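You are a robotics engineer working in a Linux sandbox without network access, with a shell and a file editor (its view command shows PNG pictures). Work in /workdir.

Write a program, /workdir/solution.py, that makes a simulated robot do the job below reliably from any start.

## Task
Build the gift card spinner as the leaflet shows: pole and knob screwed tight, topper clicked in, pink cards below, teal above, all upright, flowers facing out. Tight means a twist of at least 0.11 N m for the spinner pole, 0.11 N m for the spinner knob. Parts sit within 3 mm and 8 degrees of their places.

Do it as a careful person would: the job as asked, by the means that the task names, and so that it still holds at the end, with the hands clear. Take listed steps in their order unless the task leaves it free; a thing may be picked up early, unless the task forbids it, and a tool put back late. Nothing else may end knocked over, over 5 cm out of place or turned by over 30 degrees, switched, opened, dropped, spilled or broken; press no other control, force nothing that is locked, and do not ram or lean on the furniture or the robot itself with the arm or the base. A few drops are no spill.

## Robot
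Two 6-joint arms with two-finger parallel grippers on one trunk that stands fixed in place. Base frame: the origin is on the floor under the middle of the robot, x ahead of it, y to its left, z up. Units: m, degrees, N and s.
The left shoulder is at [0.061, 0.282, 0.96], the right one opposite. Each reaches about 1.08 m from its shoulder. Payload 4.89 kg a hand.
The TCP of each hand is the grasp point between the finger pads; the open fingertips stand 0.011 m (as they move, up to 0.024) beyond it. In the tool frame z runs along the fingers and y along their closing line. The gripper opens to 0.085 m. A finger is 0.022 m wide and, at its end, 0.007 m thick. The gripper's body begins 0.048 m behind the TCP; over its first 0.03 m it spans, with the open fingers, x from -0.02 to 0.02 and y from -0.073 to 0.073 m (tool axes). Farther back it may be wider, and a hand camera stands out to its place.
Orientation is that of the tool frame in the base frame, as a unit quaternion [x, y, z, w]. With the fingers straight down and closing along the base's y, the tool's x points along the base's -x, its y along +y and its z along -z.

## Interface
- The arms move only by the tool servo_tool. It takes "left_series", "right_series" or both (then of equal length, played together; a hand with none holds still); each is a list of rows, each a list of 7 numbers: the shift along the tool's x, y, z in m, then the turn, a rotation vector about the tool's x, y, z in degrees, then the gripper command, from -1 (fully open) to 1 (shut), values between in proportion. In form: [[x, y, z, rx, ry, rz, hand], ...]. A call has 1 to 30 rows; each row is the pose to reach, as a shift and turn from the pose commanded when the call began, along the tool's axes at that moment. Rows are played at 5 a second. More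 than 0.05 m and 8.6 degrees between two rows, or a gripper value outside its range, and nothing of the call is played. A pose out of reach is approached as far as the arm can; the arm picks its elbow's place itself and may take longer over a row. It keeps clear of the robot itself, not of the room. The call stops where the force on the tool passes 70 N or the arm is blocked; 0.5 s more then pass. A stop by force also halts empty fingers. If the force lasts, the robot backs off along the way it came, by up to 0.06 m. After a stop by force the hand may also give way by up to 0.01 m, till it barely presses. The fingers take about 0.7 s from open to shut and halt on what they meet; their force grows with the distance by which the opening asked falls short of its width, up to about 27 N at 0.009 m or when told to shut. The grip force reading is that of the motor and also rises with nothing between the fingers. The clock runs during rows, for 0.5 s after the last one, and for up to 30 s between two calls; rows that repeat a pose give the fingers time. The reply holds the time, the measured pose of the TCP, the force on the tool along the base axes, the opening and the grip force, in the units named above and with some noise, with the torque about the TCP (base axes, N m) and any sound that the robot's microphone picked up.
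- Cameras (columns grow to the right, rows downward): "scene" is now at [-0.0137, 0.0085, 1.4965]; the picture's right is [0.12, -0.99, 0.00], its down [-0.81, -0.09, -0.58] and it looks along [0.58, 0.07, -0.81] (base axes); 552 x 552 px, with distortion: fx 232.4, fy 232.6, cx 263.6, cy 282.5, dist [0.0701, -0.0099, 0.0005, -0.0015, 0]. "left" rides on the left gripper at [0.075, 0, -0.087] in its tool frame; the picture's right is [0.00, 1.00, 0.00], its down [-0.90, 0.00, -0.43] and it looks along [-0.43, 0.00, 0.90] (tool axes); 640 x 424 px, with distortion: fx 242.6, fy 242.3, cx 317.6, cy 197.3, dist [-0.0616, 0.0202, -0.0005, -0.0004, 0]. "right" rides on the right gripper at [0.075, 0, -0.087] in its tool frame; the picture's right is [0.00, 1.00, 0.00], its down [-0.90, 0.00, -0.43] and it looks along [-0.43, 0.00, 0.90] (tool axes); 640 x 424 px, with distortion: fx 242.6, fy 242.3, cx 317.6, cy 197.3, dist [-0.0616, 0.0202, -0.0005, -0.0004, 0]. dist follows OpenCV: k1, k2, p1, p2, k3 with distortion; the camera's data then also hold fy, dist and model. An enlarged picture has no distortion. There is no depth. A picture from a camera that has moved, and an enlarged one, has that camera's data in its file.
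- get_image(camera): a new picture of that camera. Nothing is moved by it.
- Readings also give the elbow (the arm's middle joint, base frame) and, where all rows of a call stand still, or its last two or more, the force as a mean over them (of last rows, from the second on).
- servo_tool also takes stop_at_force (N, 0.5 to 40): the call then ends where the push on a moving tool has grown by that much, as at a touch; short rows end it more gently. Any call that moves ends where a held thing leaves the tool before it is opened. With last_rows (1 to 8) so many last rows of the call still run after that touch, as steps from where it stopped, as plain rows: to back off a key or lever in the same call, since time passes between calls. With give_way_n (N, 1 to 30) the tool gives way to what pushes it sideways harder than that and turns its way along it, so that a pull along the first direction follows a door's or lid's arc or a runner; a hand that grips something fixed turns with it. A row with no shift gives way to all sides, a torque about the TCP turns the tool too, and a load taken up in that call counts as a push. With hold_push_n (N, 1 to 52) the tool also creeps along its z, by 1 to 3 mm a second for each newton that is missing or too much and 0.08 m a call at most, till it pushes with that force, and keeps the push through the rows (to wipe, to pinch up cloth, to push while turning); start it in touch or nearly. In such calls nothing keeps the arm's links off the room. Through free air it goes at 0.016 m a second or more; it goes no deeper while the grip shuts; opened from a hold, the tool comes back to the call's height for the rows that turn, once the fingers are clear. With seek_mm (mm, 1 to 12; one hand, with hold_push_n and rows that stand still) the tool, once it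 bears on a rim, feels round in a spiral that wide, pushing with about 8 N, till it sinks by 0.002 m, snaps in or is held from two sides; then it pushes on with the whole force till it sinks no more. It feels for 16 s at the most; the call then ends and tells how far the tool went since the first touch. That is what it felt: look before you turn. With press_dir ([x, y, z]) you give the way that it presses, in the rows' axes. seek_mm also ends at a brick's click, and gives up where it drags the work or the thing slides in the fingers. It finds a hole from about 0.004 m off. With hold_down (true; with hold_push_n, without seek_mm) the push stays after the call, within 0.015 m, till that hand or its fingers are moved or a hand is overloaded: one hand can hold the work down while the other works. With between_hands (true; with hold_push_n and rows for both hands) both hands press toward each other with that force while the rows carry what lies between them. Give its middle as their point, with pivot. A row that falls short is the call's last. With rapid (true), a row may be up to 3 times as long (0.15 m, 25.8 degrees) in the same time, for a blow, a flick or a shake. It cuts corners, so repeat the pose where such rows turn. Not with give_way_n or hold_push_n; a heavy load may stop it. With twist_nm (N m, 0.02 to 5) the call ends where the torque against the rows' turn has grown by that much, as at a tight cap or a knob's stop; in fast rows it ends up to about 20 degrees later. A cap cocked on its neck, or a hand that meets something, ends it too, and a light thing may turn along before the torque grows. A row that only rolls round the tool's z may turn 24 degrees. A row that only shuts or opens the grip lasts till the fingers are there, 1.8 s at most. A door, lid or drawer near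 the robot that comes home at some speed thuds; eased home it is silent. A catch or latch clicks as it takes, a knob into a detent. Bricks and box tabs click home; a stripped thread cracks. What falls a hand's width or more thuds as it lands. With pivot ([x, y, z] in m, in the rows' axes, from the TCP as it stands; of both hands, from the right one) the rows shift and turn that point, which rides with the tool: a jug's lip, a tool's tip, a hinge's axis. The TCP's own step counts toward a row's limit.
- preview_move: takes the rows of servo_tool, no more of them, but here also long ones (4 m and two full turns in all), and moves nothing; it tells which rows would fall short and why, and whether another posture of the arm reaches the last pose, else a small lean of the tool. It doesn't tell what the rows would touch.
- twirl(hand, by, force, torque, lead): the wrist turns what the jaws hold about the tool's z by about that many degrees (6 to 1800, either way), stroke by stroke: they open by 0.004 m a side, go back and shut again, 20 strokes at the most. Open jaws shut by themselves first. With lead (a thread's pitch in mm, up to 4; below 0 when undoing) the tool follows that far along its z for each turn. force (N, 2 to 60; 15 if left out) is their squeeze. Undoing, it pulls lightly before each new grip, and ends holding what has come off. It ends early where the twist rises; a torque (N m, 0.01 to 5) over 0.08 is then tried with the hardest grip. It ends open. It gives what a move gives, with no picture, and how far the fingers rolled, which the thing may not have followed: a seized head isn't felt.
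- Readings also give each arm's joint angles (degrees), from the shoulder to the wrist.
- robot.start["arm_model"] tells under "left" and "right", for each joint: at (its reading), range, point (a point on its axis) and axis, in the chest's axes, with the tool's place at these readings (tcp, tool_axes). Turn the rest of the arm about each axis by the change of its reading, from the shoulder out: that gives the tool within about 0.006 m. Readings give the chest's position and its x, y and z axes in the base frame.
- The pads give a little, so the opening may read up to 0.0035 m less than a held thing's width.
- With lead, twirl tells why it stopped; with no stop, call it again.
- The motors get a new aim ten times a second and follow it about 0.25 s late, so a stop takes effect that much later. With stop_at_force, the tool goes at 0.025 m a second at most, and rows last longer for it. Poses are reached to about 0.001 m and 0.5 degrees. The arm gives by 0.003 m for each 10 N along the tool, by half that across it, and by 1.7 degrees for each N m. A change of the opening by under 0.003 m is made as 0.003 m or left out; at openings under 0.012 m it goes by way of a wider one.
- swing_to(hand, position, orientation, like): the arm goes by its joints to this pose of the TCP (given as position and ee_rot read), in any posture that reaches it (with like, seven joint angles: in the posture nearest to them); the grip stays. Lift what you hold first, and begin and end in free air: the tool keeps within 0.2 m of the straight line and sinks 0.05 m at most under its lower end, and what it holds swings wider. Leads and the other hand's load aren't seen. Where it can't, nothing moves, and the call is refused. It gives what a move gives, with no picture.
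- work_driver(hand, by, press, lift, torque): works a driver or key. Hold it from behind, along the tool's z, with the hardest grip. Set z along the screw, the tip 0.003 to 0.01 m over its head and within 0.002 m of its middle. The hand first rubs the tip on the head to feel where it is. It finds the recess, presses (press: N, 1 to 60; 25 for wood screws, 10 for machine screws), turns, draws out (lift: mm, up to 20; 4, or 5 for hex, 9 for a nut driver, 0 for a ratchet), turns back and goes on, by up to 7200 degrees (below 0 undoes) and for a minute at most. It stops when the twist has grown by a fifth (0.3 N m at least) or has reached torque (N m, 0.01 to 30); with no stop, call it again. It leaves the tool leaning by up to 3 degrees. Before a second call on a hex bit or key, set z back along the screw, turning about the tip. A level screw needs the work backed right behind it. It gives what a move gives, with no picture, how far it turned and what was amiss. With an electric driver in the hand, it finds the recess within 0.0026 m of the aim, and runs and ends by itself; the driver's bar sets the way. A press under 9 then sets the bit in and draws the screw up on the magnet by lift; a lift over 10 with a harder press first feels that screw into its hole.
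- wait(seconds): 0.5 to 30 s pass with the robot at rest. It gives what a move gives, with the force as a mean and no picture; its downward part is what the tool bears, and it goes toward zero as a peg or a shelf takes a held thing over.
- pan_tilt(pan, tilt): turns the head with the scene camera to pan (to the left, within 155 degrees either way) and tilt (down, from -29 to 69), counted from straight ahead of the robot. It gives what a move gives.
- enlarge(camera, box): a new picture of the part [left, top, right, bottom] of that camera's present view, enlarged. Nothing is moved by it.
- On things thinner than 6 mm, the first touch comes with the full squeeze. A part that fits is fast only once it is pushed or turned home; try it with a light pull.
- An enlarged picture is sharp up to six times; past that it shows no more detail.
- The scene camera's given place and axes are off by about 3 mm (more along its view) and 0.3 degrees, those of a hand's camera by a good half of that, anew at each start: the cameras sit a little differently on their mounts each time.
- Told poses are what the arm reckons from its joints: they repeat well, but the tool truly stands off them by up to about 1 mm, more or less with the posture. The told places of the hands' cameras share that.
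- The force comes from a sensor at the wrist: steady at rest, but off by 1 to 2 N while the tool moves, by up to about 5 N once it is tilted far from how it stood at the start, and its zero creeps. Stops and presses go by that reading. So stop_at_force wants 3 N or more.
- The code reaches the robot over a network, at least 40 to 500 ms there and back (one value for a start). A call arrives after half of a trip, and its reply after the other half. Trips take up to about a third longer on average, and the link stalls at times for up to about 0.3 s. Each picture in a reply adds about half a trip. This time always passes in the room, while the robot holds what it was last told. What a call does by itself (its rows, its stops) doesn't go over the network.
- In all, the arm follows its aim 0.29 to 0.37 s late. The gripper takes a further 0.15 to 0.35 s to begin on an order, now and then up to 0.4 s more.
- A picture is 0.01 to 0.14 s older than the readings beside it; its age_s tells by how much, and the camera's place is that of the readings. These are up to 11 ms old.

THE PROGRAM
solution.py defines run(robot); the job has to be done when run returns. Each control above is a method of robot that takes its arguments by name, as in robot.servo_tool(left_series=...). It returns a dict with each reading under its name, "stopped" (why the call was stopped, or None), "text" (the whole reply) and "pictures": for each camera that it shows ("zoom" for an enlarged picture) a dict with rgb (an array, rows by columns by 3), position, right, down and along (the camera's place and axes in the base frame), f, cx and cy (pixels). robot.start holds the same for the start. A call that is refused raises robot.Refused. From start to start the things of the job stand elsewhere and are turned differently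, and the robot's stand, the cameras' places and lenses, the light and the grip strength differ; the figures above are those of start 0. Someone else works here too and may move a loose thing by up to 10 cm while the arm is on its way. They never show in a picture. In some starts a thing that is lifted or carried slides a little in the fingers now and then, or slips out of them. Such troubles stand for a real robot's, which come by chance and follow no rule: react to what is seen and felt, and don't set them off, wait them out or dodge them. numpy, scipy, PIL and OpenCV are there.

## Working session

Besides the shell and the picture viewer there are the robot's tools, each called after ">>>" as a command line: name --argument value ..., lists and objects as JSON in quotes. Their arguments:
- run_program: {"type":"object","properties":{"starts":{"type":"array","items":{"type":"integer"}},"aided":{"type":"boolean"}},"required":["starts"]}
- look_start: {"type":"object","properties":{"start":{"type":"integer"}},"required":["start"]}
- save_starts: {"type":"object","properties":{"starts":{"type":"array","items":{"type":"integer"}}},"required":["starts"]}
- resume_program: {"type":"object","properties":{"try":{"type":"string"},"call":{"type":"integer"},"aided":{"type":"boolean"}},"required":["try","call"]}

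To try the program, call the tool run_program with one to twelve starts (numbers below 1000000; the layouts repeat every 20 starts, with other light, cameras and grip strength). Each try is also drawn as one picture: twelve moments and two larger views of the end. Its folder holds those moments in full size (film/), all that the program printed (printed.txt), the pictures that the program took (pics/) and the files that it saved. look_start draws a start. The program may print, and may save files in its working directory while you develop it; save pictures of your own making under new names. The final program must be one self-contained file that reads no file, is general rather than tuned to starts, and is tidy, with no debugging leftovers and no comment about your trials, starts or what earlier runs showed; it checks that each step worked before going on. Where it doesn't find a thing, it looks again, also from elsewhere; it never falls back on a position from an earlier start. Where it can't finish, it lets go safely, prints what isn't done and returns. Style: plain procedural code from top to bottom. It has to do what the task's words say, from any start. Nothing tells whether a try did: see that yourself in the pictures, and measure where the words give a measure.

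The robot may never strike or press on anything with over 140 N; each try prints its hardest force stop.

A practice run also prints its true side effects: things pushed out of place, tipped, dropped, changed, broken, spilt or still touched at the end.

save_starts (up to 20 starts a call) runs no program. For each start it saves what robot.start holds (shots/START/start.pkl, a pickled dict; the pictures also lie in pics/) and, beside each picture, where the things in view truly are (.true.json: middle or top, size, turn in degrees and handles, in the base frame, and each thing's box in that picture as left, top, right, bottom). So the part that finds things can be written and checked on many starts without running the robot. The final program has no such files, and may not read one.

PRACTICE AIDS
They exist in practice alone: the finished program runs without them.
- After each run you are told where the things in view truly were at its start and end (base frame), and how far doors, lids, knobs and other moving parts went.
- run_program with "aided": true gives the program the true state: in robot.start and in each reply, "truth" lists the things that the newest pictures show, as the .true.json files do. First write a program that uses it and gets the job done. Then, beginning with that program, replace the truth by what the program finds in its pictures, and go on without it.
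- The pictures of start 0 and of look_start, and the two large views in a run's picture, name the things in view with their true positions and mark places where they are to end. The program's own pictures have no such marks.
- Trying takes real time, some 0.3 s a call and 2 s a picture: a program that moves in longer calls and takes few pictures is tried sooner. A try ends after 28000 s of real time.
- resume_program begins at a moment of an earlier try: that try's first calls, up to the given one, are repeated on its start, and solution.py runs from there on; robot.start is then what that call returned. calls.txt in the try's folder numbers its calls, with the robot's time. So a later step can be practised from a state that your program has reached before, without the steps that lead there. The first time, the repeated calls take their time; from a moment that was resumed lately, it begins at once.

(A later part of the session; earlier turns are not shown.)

View /workdir/m.png

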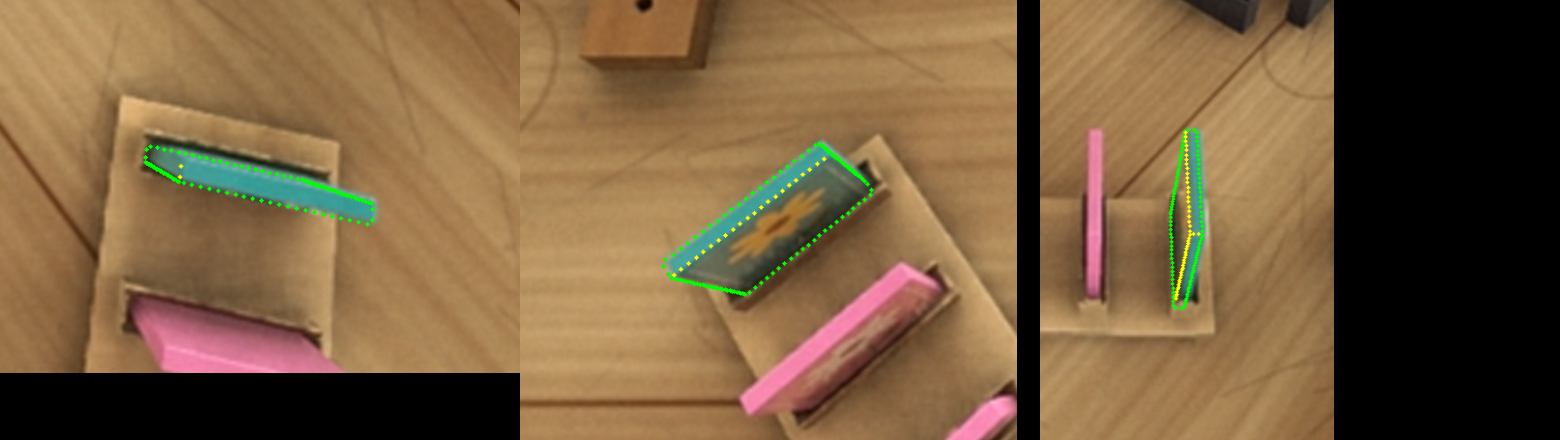

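```bash
cd /workdir && wc -l src/*.py && cat src/a_head.py src/b_models.py src/c_aview.py src/c_fit.py
```

```text
   75 src/a_head.py
  191 src/b_models.py
   30 src/c_aview.py
  152 src/c_fit.py
  266 src/d_search.py
   86 src/d_track.py
  103 src/e_reach.py
  114 src/f_move.py
  158 src/g_survey.py
  218 src/h_plan.py
  309 src/i_handle.py
  121 src/j_job.py
 1823 total
"""Builds the gift card spinner: ring, carousel, pole, pink cards, carousel, knob, teal cards, topper.

Every part is a small 3-D model whose edges are fitted to the hand cameras' pictures, on the table,
in the fingers and on the spinner. Moves are checked against the arms' reach and against all things
seen. Lengths are in m, angles in degrees, poses are 4 x 4 matrices in the base frame.
"""
import functools
import itertools

import cv2
import numpy as np
from scipy import ndimage
from scipy.spatial import ConvexHull, cKDTree
from scipy.spatial.transform import Rotation
from scipy.special import expit

TABLE = 0.74
HANDS = {"left": 1, "right": -1}
X, Y, Z = np.eye(3)
WIDE = 0.085

# What the program knows: the robot, its last reading, the things and obstacles seen, and each hand's state.
STATE = {}


class Trouble(Exception):
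    """A step did not work; the text says what was seen or felt."""


# ---------------------------------------------------------------- poses

def turn(axis, angle):
    return cv2.Rodrigues(np.radians(angle) * np.asarray(axis, float))[0]


def frame(position=(0, 0, 0), axes=np.eye(3)):
    pose = np.eye(4)
    pose[:3, :3], pose[:3, 3] = axes, position
    return pose


def apply(pose, points):
    return np.asarray(points) @ pose[:3, :3].T + pose[:3, 3]


def inverse(pose):
    return np.linalg.inv(pose)


def wrap(angle, period=360):
    return (angle + period / 2) % period - period / 2


def heading(direction):
    return np.degrees(np.arctan2(direction[1], direction[0]))


def elevation(direction):
    return np.degrees(np.arctan2(direction[2], np.hypot(direction[0], direction[1])))


def apart(a, b):
    return np.hypot(a[0] - b[0], a[1] - b[1])


def tool_pose(position, yaw=0, pitch=0):
    """The jaws close level; with pitch above 0 the fingers lean away from the camera's side."""
    return frame(position, turn(Z, yaw) @ turn(Y, 180 - pitch))


def tool_angles(pose):
    yaw = wrap(heading(pose[:3, 1]) - 90)
    return yaw, np.degrees(np.arctan2(pose[:3, 2] @ turn(Z, yaw) @ X, -pose[2, 2]))


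# ---------------------------------------------------------------- models of the things

# The materials, and how much a step in brightness counts at their outlines beside a step in colour.
COLOURS = {"grey": 0.6, "white": 0.5, "black": 0.6, "pink": 0.3, "teal": 0.3, "brown": 0.12, "pale": 1.0}
# Pale wood is much like the table, so its edges count less.
PALE = list(COLOURS).index("pale")


def edge_samples(start, end, face_a, face_b, coarsest, colour):
    """Points along an edge, with its direction, the normals of its two faces, the length that each stands for, and
    the size of the coarsest pixels that show it where it is not on the outline."""
    length = np.linalg.norm(end - start)
    count = max(1, round(length / 0.0025))
    return [[*(start + (end - start) * share), *(end - start) / length, *face_a, *face_b, coarsest, length / count,
             list(COLOURS).index(colour)] for share in (np.arange(count) + 0.5) / count]


def line(face, corners, coarsest=1.0):
    """A line that shows on a face, such as the rim of a hole."""
    return [sample for start, end in itertools.pairwise(np.array(corners))
            for sample in edge_samples(start, end, face, face, coarsest, "grey")]


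def hoop(radius, height, face=Z):
    return line(face, circle(radius, height)[np.arange(-1, 24)])


def convex(colour, corners):
    hull = ConvexHull(corners)
    normals, samples = hull.equations[:, :3], []
    for i, (triangle, neighbours) in enumerate(zip(hull.simplices, hull.neighbors)):
        for k, j in enumerate(neighbours):
            if j > i and normals[i] @ normals[j] < 0.9999:
                start, end = hull.points[np.delete(triangle, k)]
                samples += edge_samples(start, end, normals[i], normals[j], normals[i] @ normals[j] < 0.5, colour)
    return {"planes": np.unique(hull.equations.round(7), axis=0), "corners": hull.points[hull.vertices],
            "samples": samples, "colour": colour}


def circle(radius, height, count=24):
    angles = np.linspace(0, 2 * np.pi, count, endpoint=False)
    radius *= 3 / (2 + np.cos(angles[1] / 2))
    return np.c_[radius * np.cos(angles), radius * np.sin(angles), np.full(count, height)]


def rod(colour, radius, low, high, bevel_low=0.0, bevel_high=0.0):
    rings = {(radius - bevel_low, low), (radius, low + bevel_low), (radius, high - bevel_high),
             (radius - bevel_high, high)}
    return convex(colour, np.vstack([circle(*ring, 64 if radius > 0.05 else 24) for ring in sorted(rings)]))


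def slab(colour, depth, width, low, high, pose=np.eye(4), flare=0.0):
    return convex(colour, apply(pose, [(i * (depth + more) / 2, j * (width + more) / 2, z) for i in (-1, 1)
                                       for j in (-1, 1) for z, more in ((low, 0), (high, flare))]))


def model(pieces, period=360, lines=(), probe_step=0.007):
    """The period is the turn about its z after which the thing has the same shape; 0 if it is round.
    Its edges serve to fit it to pictures; its probes and planes serve to measure gaps."""
    samples = np.vstack([piece["samples"] for piece in pieces] + list(lines))
    points, solids = samples[:, :3], [piece["planes"] for piece in pieces]
    probes = np.vstack([points[np.unique(np.floor(points / probe_step), axis=0, return_index=True)[1]]]
                       + [piece["corners"][::1 + len(piece["corners"]) // 24] for piece in pieces])
    low, high = points.min(0), points.max(0)
    return {"points": points, "along": samples[:, 3:6], "face_a": samples[:, 6:9], "face_b": samples[:, 9:12],
            "coarsest": samples[:, 12], "length": samples[:, 13], "colour": samples[:, 14].astype(int),
            "pieces": pieces, "solids": solids, "planes": np.vstack(solids), "probes": probes,
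            "starts": np.cumsum([0] + [len(planes) for planes in solids[:-1]]), "period": period,
            "middle": (low + high) / 2, "radius": np.linalg.norm(points - (low + high) / 2, axis=1).max()}


def joined(shapes, poses):
    """The edges and solids of several shapes, each at its pose, as one shape."""
    pairs = list(zip(shapes, poses))
    whole = {key: np.concatenate([shape[key] for shape in shapes]) for key in ("coarsest", "length", "colour")}
    for key in ("along", "face_a", "face_b"):
        whole[key] = np.vstack([shape[key] @ pose[:3, :3].T for shape, pose in pairs])
    whole["points"] = np.vstack([apply(pose, shape["points"]) for shape, pose in pairs])
    whole["solids"] = [planes @ inverse(pose) for shape, pose in pairs for planes in shape["solids"]]
    return {**whole, "middle": apply(poses[0], shapes[0]["middle"])}


def distances(shape, pose, points):
    """How far the points are outside a shape, at least; below 0 inside."""
    heights = apply(inverse(pose), points) @ shape["planes"][:, :3].T + shape["planes"][:, 3]
    return np.maximum.reduceat(heights, shape["starts"], axis=1).min(1)


def gap(shape_a, pose_a, shape_b, pose_b):
    rough = (np.linalg.norm(apply(pose_a, shape_a["middle"]) - apply(pose_b, shape_b["middle"]))
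             - shape_a["radius"] - shape_b["radius"])
    if rough > 0.03:
        return rough
    return min(distances(shape_a, pose_a, apply(pose_b, shape_b["probes"])).min(),
               distances(shape_b, pose_b, apply(pose_a, shape_a["probes"])).min())


def flower():
    """The lines of the flower on a card's face."""
    petal = np.array([(0, 3.4, 8.5), (0, 3.7, 12), (0, 2.8, 15.5), (0, 1.3, 17.8), (0, 0, 18.5)]) / 1000
    shapes = [petal * [1, side, 1] @ turn(X, angle) for angle in range(0, 360, 45) for side in (1, -1)]
    heart = circle(0.0045, 0, 12)[np.arange(-1, 12), ::-1]
    return [line(X, corners + [0.003, 0, 0.051], 0.0005) for corners in shapes + [heart]]


def lettering():
    """The lines of the "$4" and, finer, of the words on the topper's two faces."""
    price = [[(5.9, 37), (8.8, 37), (8.8, 23.9), (6.3, 23.9), (6.3, 34.5), (2.4, 28.5), (10.5, 28.5), (10.5, 26.6),
              (0.3, 26.6), (0.3, 28.5), (5.9, 37)],
             [(-0.7, 33.6), (-1.7, 35.9), (-5.4, 37), (-8.9, 36), (-10, 33.4), (-9, 30.9), (-6, 29.7)],
             [(-4.8, 31.6), (-1.4, 30.3), (-0.3, 27.8), (-1.4, 25.3), (-5.4, 24.2), (-9.2, 25.3), (-10.4, 27.8)]]
    bow = np.array([(1.5, 48.55), (0, 48.8), (-1.85, 48.1), (-2.7, 46), (-1.85, 43.9), (0, 43.25), (1.5, 43.55)])
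    words = [bow - [21.1, 0], bow - [1.1, 0], bow[1:-1] * [-1, 1] + [15.75, 0], [(-15.35, 48.7), (-6.4, 48.7)],
             [(1.85, 43.35), (3.85, 48.7), (5.15, 48.7), (7.1, 43.35)],
             [(23.7, 47.5), (23, 48.5), (21.6, 48.8), (20, 48.4), (19.45, 47.3), (20.1, 46.1)],
             [(23.2, 46.1), (23.9, 44.9), (23.2, 43.7), (21.6, 43.25), (20, 43.6), (19.2, 44.7)]]
    words += [[(y, 43.35), (y, 48)] for y in (-17.55, -16.42, -15.35, -9.25, -8.1, 7.9, 9.0, 13.6, 14.75)]
    return [line(side * X, [(0.00275 * side, y * side / 1000, z / 1000) for y, z in stroke], coarsest)
            for strokes, coarsest in ((price, 0.0007), (words, 0.0003)) for stroke in strokes for side in (1, -1)]


NO_EDGES = {"samples": np.zeros((0, 15))}
POCKETS = [frame(axes=turn(Z, 90 * i)) @ frame([0.0517, 0, 0]) for i in range(4)]
MODELS = {
    "foot": model([rod("brown", 0.0735, 0.005, 0.016, 0, 0.002), rod("grey", 0.005, 0.016, 0.0625),
                   rod("grey", 0.004, 0.0625, 0.075, 0, 0.0014)], 0, [hoop(0.0027, 0.075)]),
    "carousel": model([rod("black", 0.012, 0, 0.034), slab("black", 0.0138, 0.091, 0, 0.004),
                       slab("black", 0.091, 0.0138, 0, 0.004)]
                      + [slab("black", 0.0124, 0.063, 0, 0.0253, pocket, 0.0013) for pocket in POCKETS], 90,
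                      [hoop(0.00525, 0.033), hoop(0.00625, 0.034)]),
    "pink": model([slab("pink", 0.0053, 0.0551, 0.0003, 0.076)], 180, flower()),
    "teal": model([slab("teal", 0.0053, 0.0551, 0.0003, 0.076)], 180, flower()),
    "topper": model([slab("white", 0.0055, 0.0551, 0.0195, 0.0549), rod("pale", 0.007, 0.0143, 0.02),
                     rod("pale", 0.0028, 0.0005, 0.0143, 0.0017)], 180, lettering()),
    "ring": model([rod("white", 0.015, 0, 0.012, 0.0006, 0.0006)], 0,
                  [hoop(0.00525, 0.011), hoop(0.00625, 0.012), hoop(0.0147, 0.0117)]),
    "pole": model([rod("pale", 0.0124, 0, 0.08), rod("grey", 0.005, 0.08, 0.1145),
                   rod("grey", 0.004, 0.1145, 0.127, 0, 0.0014)], 0, [hoop(0.0027, 0.127)]),
    "block": model([slab("brown", 0.044, 0.044, 0, 0.022)], 90),
    "knob": model([rod("brown", 0.0138, 0, 0.036, 0.0006, 0.0006)], 0),
}
FLOWER = model([slab("pink", 0.0053, 0.0551, 0.0003, 0.076) | NO_EDGES], lines=flower())
SLOT = model([slab("pale", 0.046, 0.08, -0.008, 0), slab("pale", 0.014, 0.065, 0, 0.016)])
CARDS = ("pink", "teal")
COUNTS = {"foot": 1, "carousel": 2, "pink": 4, "teal": 4, "topper": 1, "ring": 1, "pole": 1, "knob": 1, "block": 1}

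# The ways in which a thing can rest: its turn about its y, the height of its origin over the table, the turn about
# the vertical after which it looks the same, and the colour and height of the section by which it is searched for.
STANCES = {
    "foot": [(0, 0, 0, "brown", 0.012)],
    "carousel": [(0, 0, 90, "black", 0.02), (90, 0.0585, 360, "black", 0.11)],
    "pink": [(0, 0.008, 180, "pink", 0.077), (0, 0, 180, "pink", 0.069), (90, 0.003, 180, "pink", 0.003)],
    "teal": [(0, 0.008, 180, "teal", 0.077), (0, 0, 180, "teal", 0.069), (90, 0.003, 180, "teal", 0.003)],
    "topper": [(96, 0.0085, 360, "white", 0.005)],
    "ring": [(0, 0, 0, "white", 0.008), (90, 0.015, 180, "white", 0.015)],
    "pole": [(0, 0, 0, "pale", 0.04), (90, 0.0125, 360, "grey", 0.0125)],
    "block": [(0, 0, 90, "brown", 0.015)],
    "knob": [(90, 0.014, 180, "brown", 0.014), (0, 0, 0, "brown", 0.02), (180, 0.036, 0, "brown", 0.02)],
}


# The edges of the wide open finger pads that the hand's camera sees, in the tool frame.
PAD_LINES = [(X, [(11, 43.55, -26), (11, 43.55, 7), (11, 48.55, 7), (11, 48.55, -26)]),
             (X, [(11, 52.1, -27), (11, 52.1, -6)]), (-Y, [(-7, 42.5, 11.4), (6, 42.5, 11.4)]),
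             (-Y, [(10.4, 42.5, 6), (10.4, 42.5, -25.9), (-11.35, 42.5, -25.9), (-11.35, 42.5, 7)])]
PADS = model([slab("black", 0.04, 0.076, -0.085, -0.048) | NO_EDGES],
             lines=[line(face * mirror, np.array(corners) * mirror / 1000)
                    for face, corners in PAD_LINES for mirror in ([1, 1, 1], [1, -1, 1])])


def finger_tip(opening):
    """How far the fingertips stand beyond the TCP."""
    return np.sqrt(0.05715 ** 2 - (opening / 2 - 0.005) ** 2) - 0.0328


@functools.cache
def hand_model(millimetres):
    """The gripper at an opening, in the tool frame. The last two pieces, neck and camera, are never in view."""
    inner, tip = millimetres / 2000, finger_tip(millimetres / 1000)
    pad = [(inner, tip - 0.04), (inner + 0.018, tip - 0.04), (inner + 0.0075, tip), (inner, tip)]
    links = [(0.004, -0.08), (0.06, -0.08), (max(0.062, inner + 0.031), -0.055), (inner + 0.022, tip - 0.034),
             (inner + 0.007, tip - 0.034)]
    palm = [(x * half, y * 0.038, z) for half, z in ((0.02, -0.085), (0.02, -0.06), (0.004, -0.048))
            for x in (-1, 1) for y in (-1, 1)]
    pieces = [convex("black", [(x, side * y, z) for y, z in section for x in (-half, half)])
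              for section, half in ((pad, 0.011), (links, 0.02)) for side in (1, -1)] + [convex("black", palm)]
    camera = frame([0.075, 0, -0.087], turn(Y, -25.6))
    return model(pieces + [rod("black", 0.04, -0.22, -0.078), slab("black", 0.048, 0.048, -0.03, 0.003, camera)],
                 probe_step=0.05)


# ---------------------------------------------------------------- pictures

def colour_maps(image):
    """How much each pixel looks like each material. The image is divided by the table's colour."""
    logs = np.log(cv2.GaussianBlur(image, (0, 0), 0.8) + 0.03)
    light, red, blue = logs.mean(2), logs[..., 0] - logs[..., 1], logs[..., 2] - logs[..., 1]
    grey = expit((blue - 0.15) / 0.03) * expit((red + 0.45) / 0.04) * expit((-0.02 - red) / 0.03)
    bright = 0.6 * expit((light - 0.25) / 0.08) + 0.4 * expit((light + 0.35) / 0.08)
    return {"grey": grey, "white": grey * bright, "black": grey * expit(-(light + 0.1) / 0.1),
            "pink": expit(red / 0.03) * expit((blue - 0.3) / 0.04), "teal": expit((-0.5 - red) / 0.05),
            "brown": expit((red - 0.06) / 0.02) * expit((0.22 - blue) / 0.03),
            "pale": expit((0.1 - np.abs(red)) / 0.03) * expit((0.18 - np.abs(blue + 0.03)) / 0.03)}


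def make_view(picture, tool, mount, hand_solids, table_colour):
    rgb, camera = picture["rgb"].astype(np.float32), tool @ mount
    view = {"f": picture["f"], "centre": np.array([picture["cx"], picture["cy"]]), "pose": camera,
            "into": inverse(camera), "tool": tool, "hand": (hand_solids, tool), "image": rgb}
    columns, rows = np.meshgrid(np.arange(0, rgb.shape[1] + 4, 4), np.arange(0, rgb.shape[0] + 4, 4))
    rays = np.c_[(np.c_[columns.ravel(), rows.ravel()] - view["centre"]) / view["f"], np.ones(rows.size)]
    covered = hidden(apply(view["pose"], rays), view["pose"][:3, 3], *view["hand"]).reshape(rows.shape)
    view["past fingers"] = np.float32(~ndimage.binary_dilation(covered))
    if table_colour is None:
        pixels = project(view, np.concatenate(np.meshgrid(np.linspace(0.65, 0.95), np.linspace(-0.3, 0.3), TABLE), 2))
        table_colour = np.median(lookup(rgb, pixels)[on_show(view, pixels)], axis=0)
    view.update(table_colour=table_colour, image=rgb / table_colour)
    view["colours"] = colour_maps(view["image"])
    return view


# ---------------------------------------------------------------- fitting models to pictures

def project(view, points):
    local = apply(view["into"], points)
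    return local[..., :2] * (view["f"] / np.maximum(local[..., 2:], 0.01)) + view["centre"]


def lookup(image, pixels):
    """The image's values at pixels, given as rows by columns by (u, v)."""
    return cv2.remap(image, pixels.astype(np.float32), None, cv2.INTER_LINEAR, borderMode=cv2.BORDER_REPLICATE)


def in_picture(view, pixels, border=3):
    return np.all((pixels > border) & (pixels < np.array(view["image"].shape[1::-1]) - 1 - border), axis=-1)


def on_show(view, pixels):
    return in_picture(view, pixels) & (lookup(view["past fingers"], pixels / 4) > 0.99)


def hidden(points, eye, solids, pose=np.eye(4), behind=False):
    """Which points have one of the solids before them (or, with behind, anywhere on their line of sight)."""
    back = inverse(pose)
    eye = apply(back, eye)
    rays = apply(back, points) - eye
    result = np.zeros(len(rays), bool)
    limit = 9 if behind else 1 - 0.0015 / np.linalg.norm(rays, axis=1)
    for planes in solids:
        rates = planes[:, :3] @ rays.T + 1e-12
        shares = -(planes @ [*eye, 1] + 0.0001)[:, None] / rates
        enter = np.where(rates < 0, shares, 0).max(0)
        result |= (enter < np.where(rates > 0, shares, 9).min(0)) & (enter < limit)
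    return result


def outline(shape, pose, view, others=()):
    """The model's edges that the view can show: points, directions, outward normals, lengths, on the rim or not."""
    eye = apply(inverse(pose), view["pose"][:3, 3])
    sight = eye - shape["points"]
    sight /= np.linalg.norm(sight, axis=1)[:, None]
    facing_a, facing_b = np.sum(shape["face_a"] * sight, 1), np.sum(shape["face_b"] * sight, 1)
    contour = (facing_a > 0) != (facing_b > 0)
    pixel = np.linalg.norm(eye - shape["middle"]) / view["f"]
    keep = np.flatnonzero(contour | (shape["coarsest"] > pixel) & (facing_a > 0.1) & (facing_b > 0.1))
    keep = keep[~hidden(shape["points"][keep], eye, shape["solids"])]
    points = apply(pose, shape["points"][keep])
    seen = in_picture(view, project(view, points))
    for solids, place in (view["hand"], *others):
        if seen.any():
            seen[seen] = ~hidden(points[seen], view["pose"][:3, 3], solids, place)
    keep, points = keep[seen], points[seen]
    out = np.cross(shape["along"][keep], sight[keep])
    foreshortening = np.linalg.norm(out, axis=1) + 1e-9
    out *= (np.sign(np.sum(out * (shape["face_a"] + shape["face_b"])[keep], 1) + 1e-9) / foreshortening)[:, None]
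    rim = contour[keep] & ~hidden(shape["points"][keep] + 0.0015 * out, eye, shape["solids"], behind=True)
    return {"points": points, "along": shape["along"][keep] @ pose[:3, :3].T, "out": out @ pose[:3, :3].T,
            "length": shape["length"][keep] * foreshortening, "rim": rim, "colour": shape["colour"][keep]}


def edge_profiles(edges, view, offsets):
    """How much the picture looks like each edge, at each offset along the edge's normal."""
    across = edges["points"][:, None] + offsets[:, None] * edges["out"][:, None]
    pixels = [project(view, across + slide * edges["along"][:, None] * edges["length"][:, None, None])
              for slide in (0, -0.4, -0.2, 0.2, 0.4)]
    colours = sum(lookup(view["image"], p) for p in pixels) / len(pixels)
    light = colours.mean(2)
    light_weight = np.where(edges["rim"], np.array(list(COLOURS.values()))[edges["colour"]], 1)
    colours -= ((1 - light_weight[:, None]) * light)[..., None]
    pixel = np.linalg.norm(edges["points"].mean(0) - view["pose"][:3, 3]) / view["f"]
    step = offsets[1] - offsets[0]
    width = max(1.2 * pixel, 0.0003, 0.8 * step) / step
    slope = np.linalg.norm(ndimage.gaussian_filter1d(colours, width, axis=1, order=1), axis=2) * width
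    level = 0.25 + ndimage.gaussian_filter1d(light, 3 * width, axis=1)
    strength = slope / (slope + level * (0.01 + 0.02 * light_weight[:, None]))
    strength *= (slope / (ndimage.maximum_filter1d(slope, 2 * int(2 * width) + 1, axis=1) + 1e-6)) ** 3
    likeness = sum(lookup(view["colours"][colour], pixels[0]) * (edges["colour"] == i)[:, None]
                   for i, colour in enumerate(COLOURS) if i in edges["colour"])
    gap = int(max(2.5 * pixel, 0.001) / step + 1)
    inside, outside = (ndimage.shift(likeness, (0, way * gap), order=0, mode="nearest") for way in (1, -1))
    return strength * np.where(edges["rim"][:, None], 0.3 + 0.7 * inside * (1 - 0.5 * outside), 0.6)


def moved(pose, middle, motion):
    """The pose after a shift (motion[:3]) and a turn about the middle (motion[3:], in radians)."""
    axes = cv2.Rodrigues(np.array(motion[3:]))[0]
    return frame(middle + motion[:3] - axes @ middle, axes) @ pose


def shift(direction, span):
    return np.r_[span * np.asarray(direction), 0, 0, 0]


def twist(axis, span):
    return np.r_[0, 0, 0, np.radians(span) * np.asarray(axis)]


def solve_edges(profiles, offsets, rates, weights, amounts, widths):
    """The amounts of motion that bring the edges onto the nearest peaks in their profiles."""
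    before, level, after = profiles[:, :-2], profiles[:, 1:-1], profiles[:, 2:]
    rows, columns = np.nonzero((level > before) & (level >= after) & (level > 0.05))
    before, level, after = before[rows, columns], level[rows, columns], after[rows, columns]
    peaks = offsets[columns + 1] + (offsets[1] - offsets[0]) * (after - before) / (4 * level - 2 * (before + after))
    for width in widths:
        misses = peaks - rates[rows] @ amounts
        near = level ** 2 * np.exp(-0.5 * (misses / width) ** 2)
        trust = weights[rows] * near ** 2 / (np.bincount(rows, near)[rows] + 1e-9)
        pulls = rates[rows].T * trust
        amounts = amounts + np.linalg.solve(pulls @ rates[rows] + 1e-10 * np.eye(len(amounts)), pulls @ misses)
    return amounts


def fit_round(shape, pose, views, freedoms, others, count):
    """The best few poses within the freedoms at which the model's edges lie on the pictures', each with its mark."""
    middle = apply(pose, shape["middle"])
    parts = [(view, outline(shape, pose, view, others)) for view in views]
    parts = [(view, edges) for view, edges in parts if len(edges["points"]) > 5]
    if not parts:
        return [(pose, 0.0)]
    rates = np.vstack([np.c_[edges["out"], np.cross(edges["points"] - middle, edges["out"])] @ freedoms.T
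                       for _, edges in parts])
    weights = np.concatenate([edges["length"] * np.where(edges["colour"] == PALE, 0.4, 1) for _, edges in parts])
    weights /= weights.sum()
    offsets = np.linspace(-1, 1, 81) * (np.linalg.norm(rates, axis=1).max() + 0.002)
    step = offsets[1] - offsets[0]
    profiles = np.vstack([edge_profiles(edges, view, offsets) for view, edges in parts])

    def mark(table, amounts):
        columns = np.clip(np.rint(amounts @ rates.T / step + 40), 0, 80).astype(int)
        return table[np.arange(len(rates)), columns] @ weights

    ticks = np.linspace(-1, 1, {1: 41, 2: 31, 3: 13, 4: 9, 5: 7, 6: 5}[len(freedoms)])
    trials = np.stack(np.meshgrid(*[ticks] * len(freedoms)), -1)
    blur = max(0.3 * (ticks[1] - ticks[0]) * np.linalg.norm(rates, axis=1).mean(), step)
    marks = mark(ndimage.gaussian_filter1d(profiles, blur / step, axis=1), trials)
    marks *= 1 - 0.03 * np.sum(trials ** 2, -1)
    peaks = marks == ndimage.maximum_filter(marks, 3)
    solutions = [solve_edges(profiles, offsets, rates, weights, trial, np.geomspace(2 * blur, max(step, 0.0003), 10))
                 for trial in trials[peaks][np.argsort(-marks[peaks])[:count]]]
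    profiles = ndimage.maximum_filter1d(profiles, 2 * int(0.0004 / step) + 1, axis=1)
    return [(moved(pose, middle, amounts @ freedoms), float(mark(profiles, amounts))) for amounts in solutions]


def fit(shape, pose, views, freedoms, others=(), rounds=3, rivals=1):
    """Moves the model within the freedoms (shifts and twists) onto the pictures. Gives its pose and a mark, 0 to 1."""
    results = [(pose, 0.0)]
    for i in range(rounds):
        results = [result for pose, _ in results
                   for result in fit_round(shape, pose, views, np.array(freedoms) / 3 ** i, others, 1 if i else rivals)]
        results = sorted(results, key=lambda result: -result[1])[:rivals if i < 2 else 1]
    return results[0]
```

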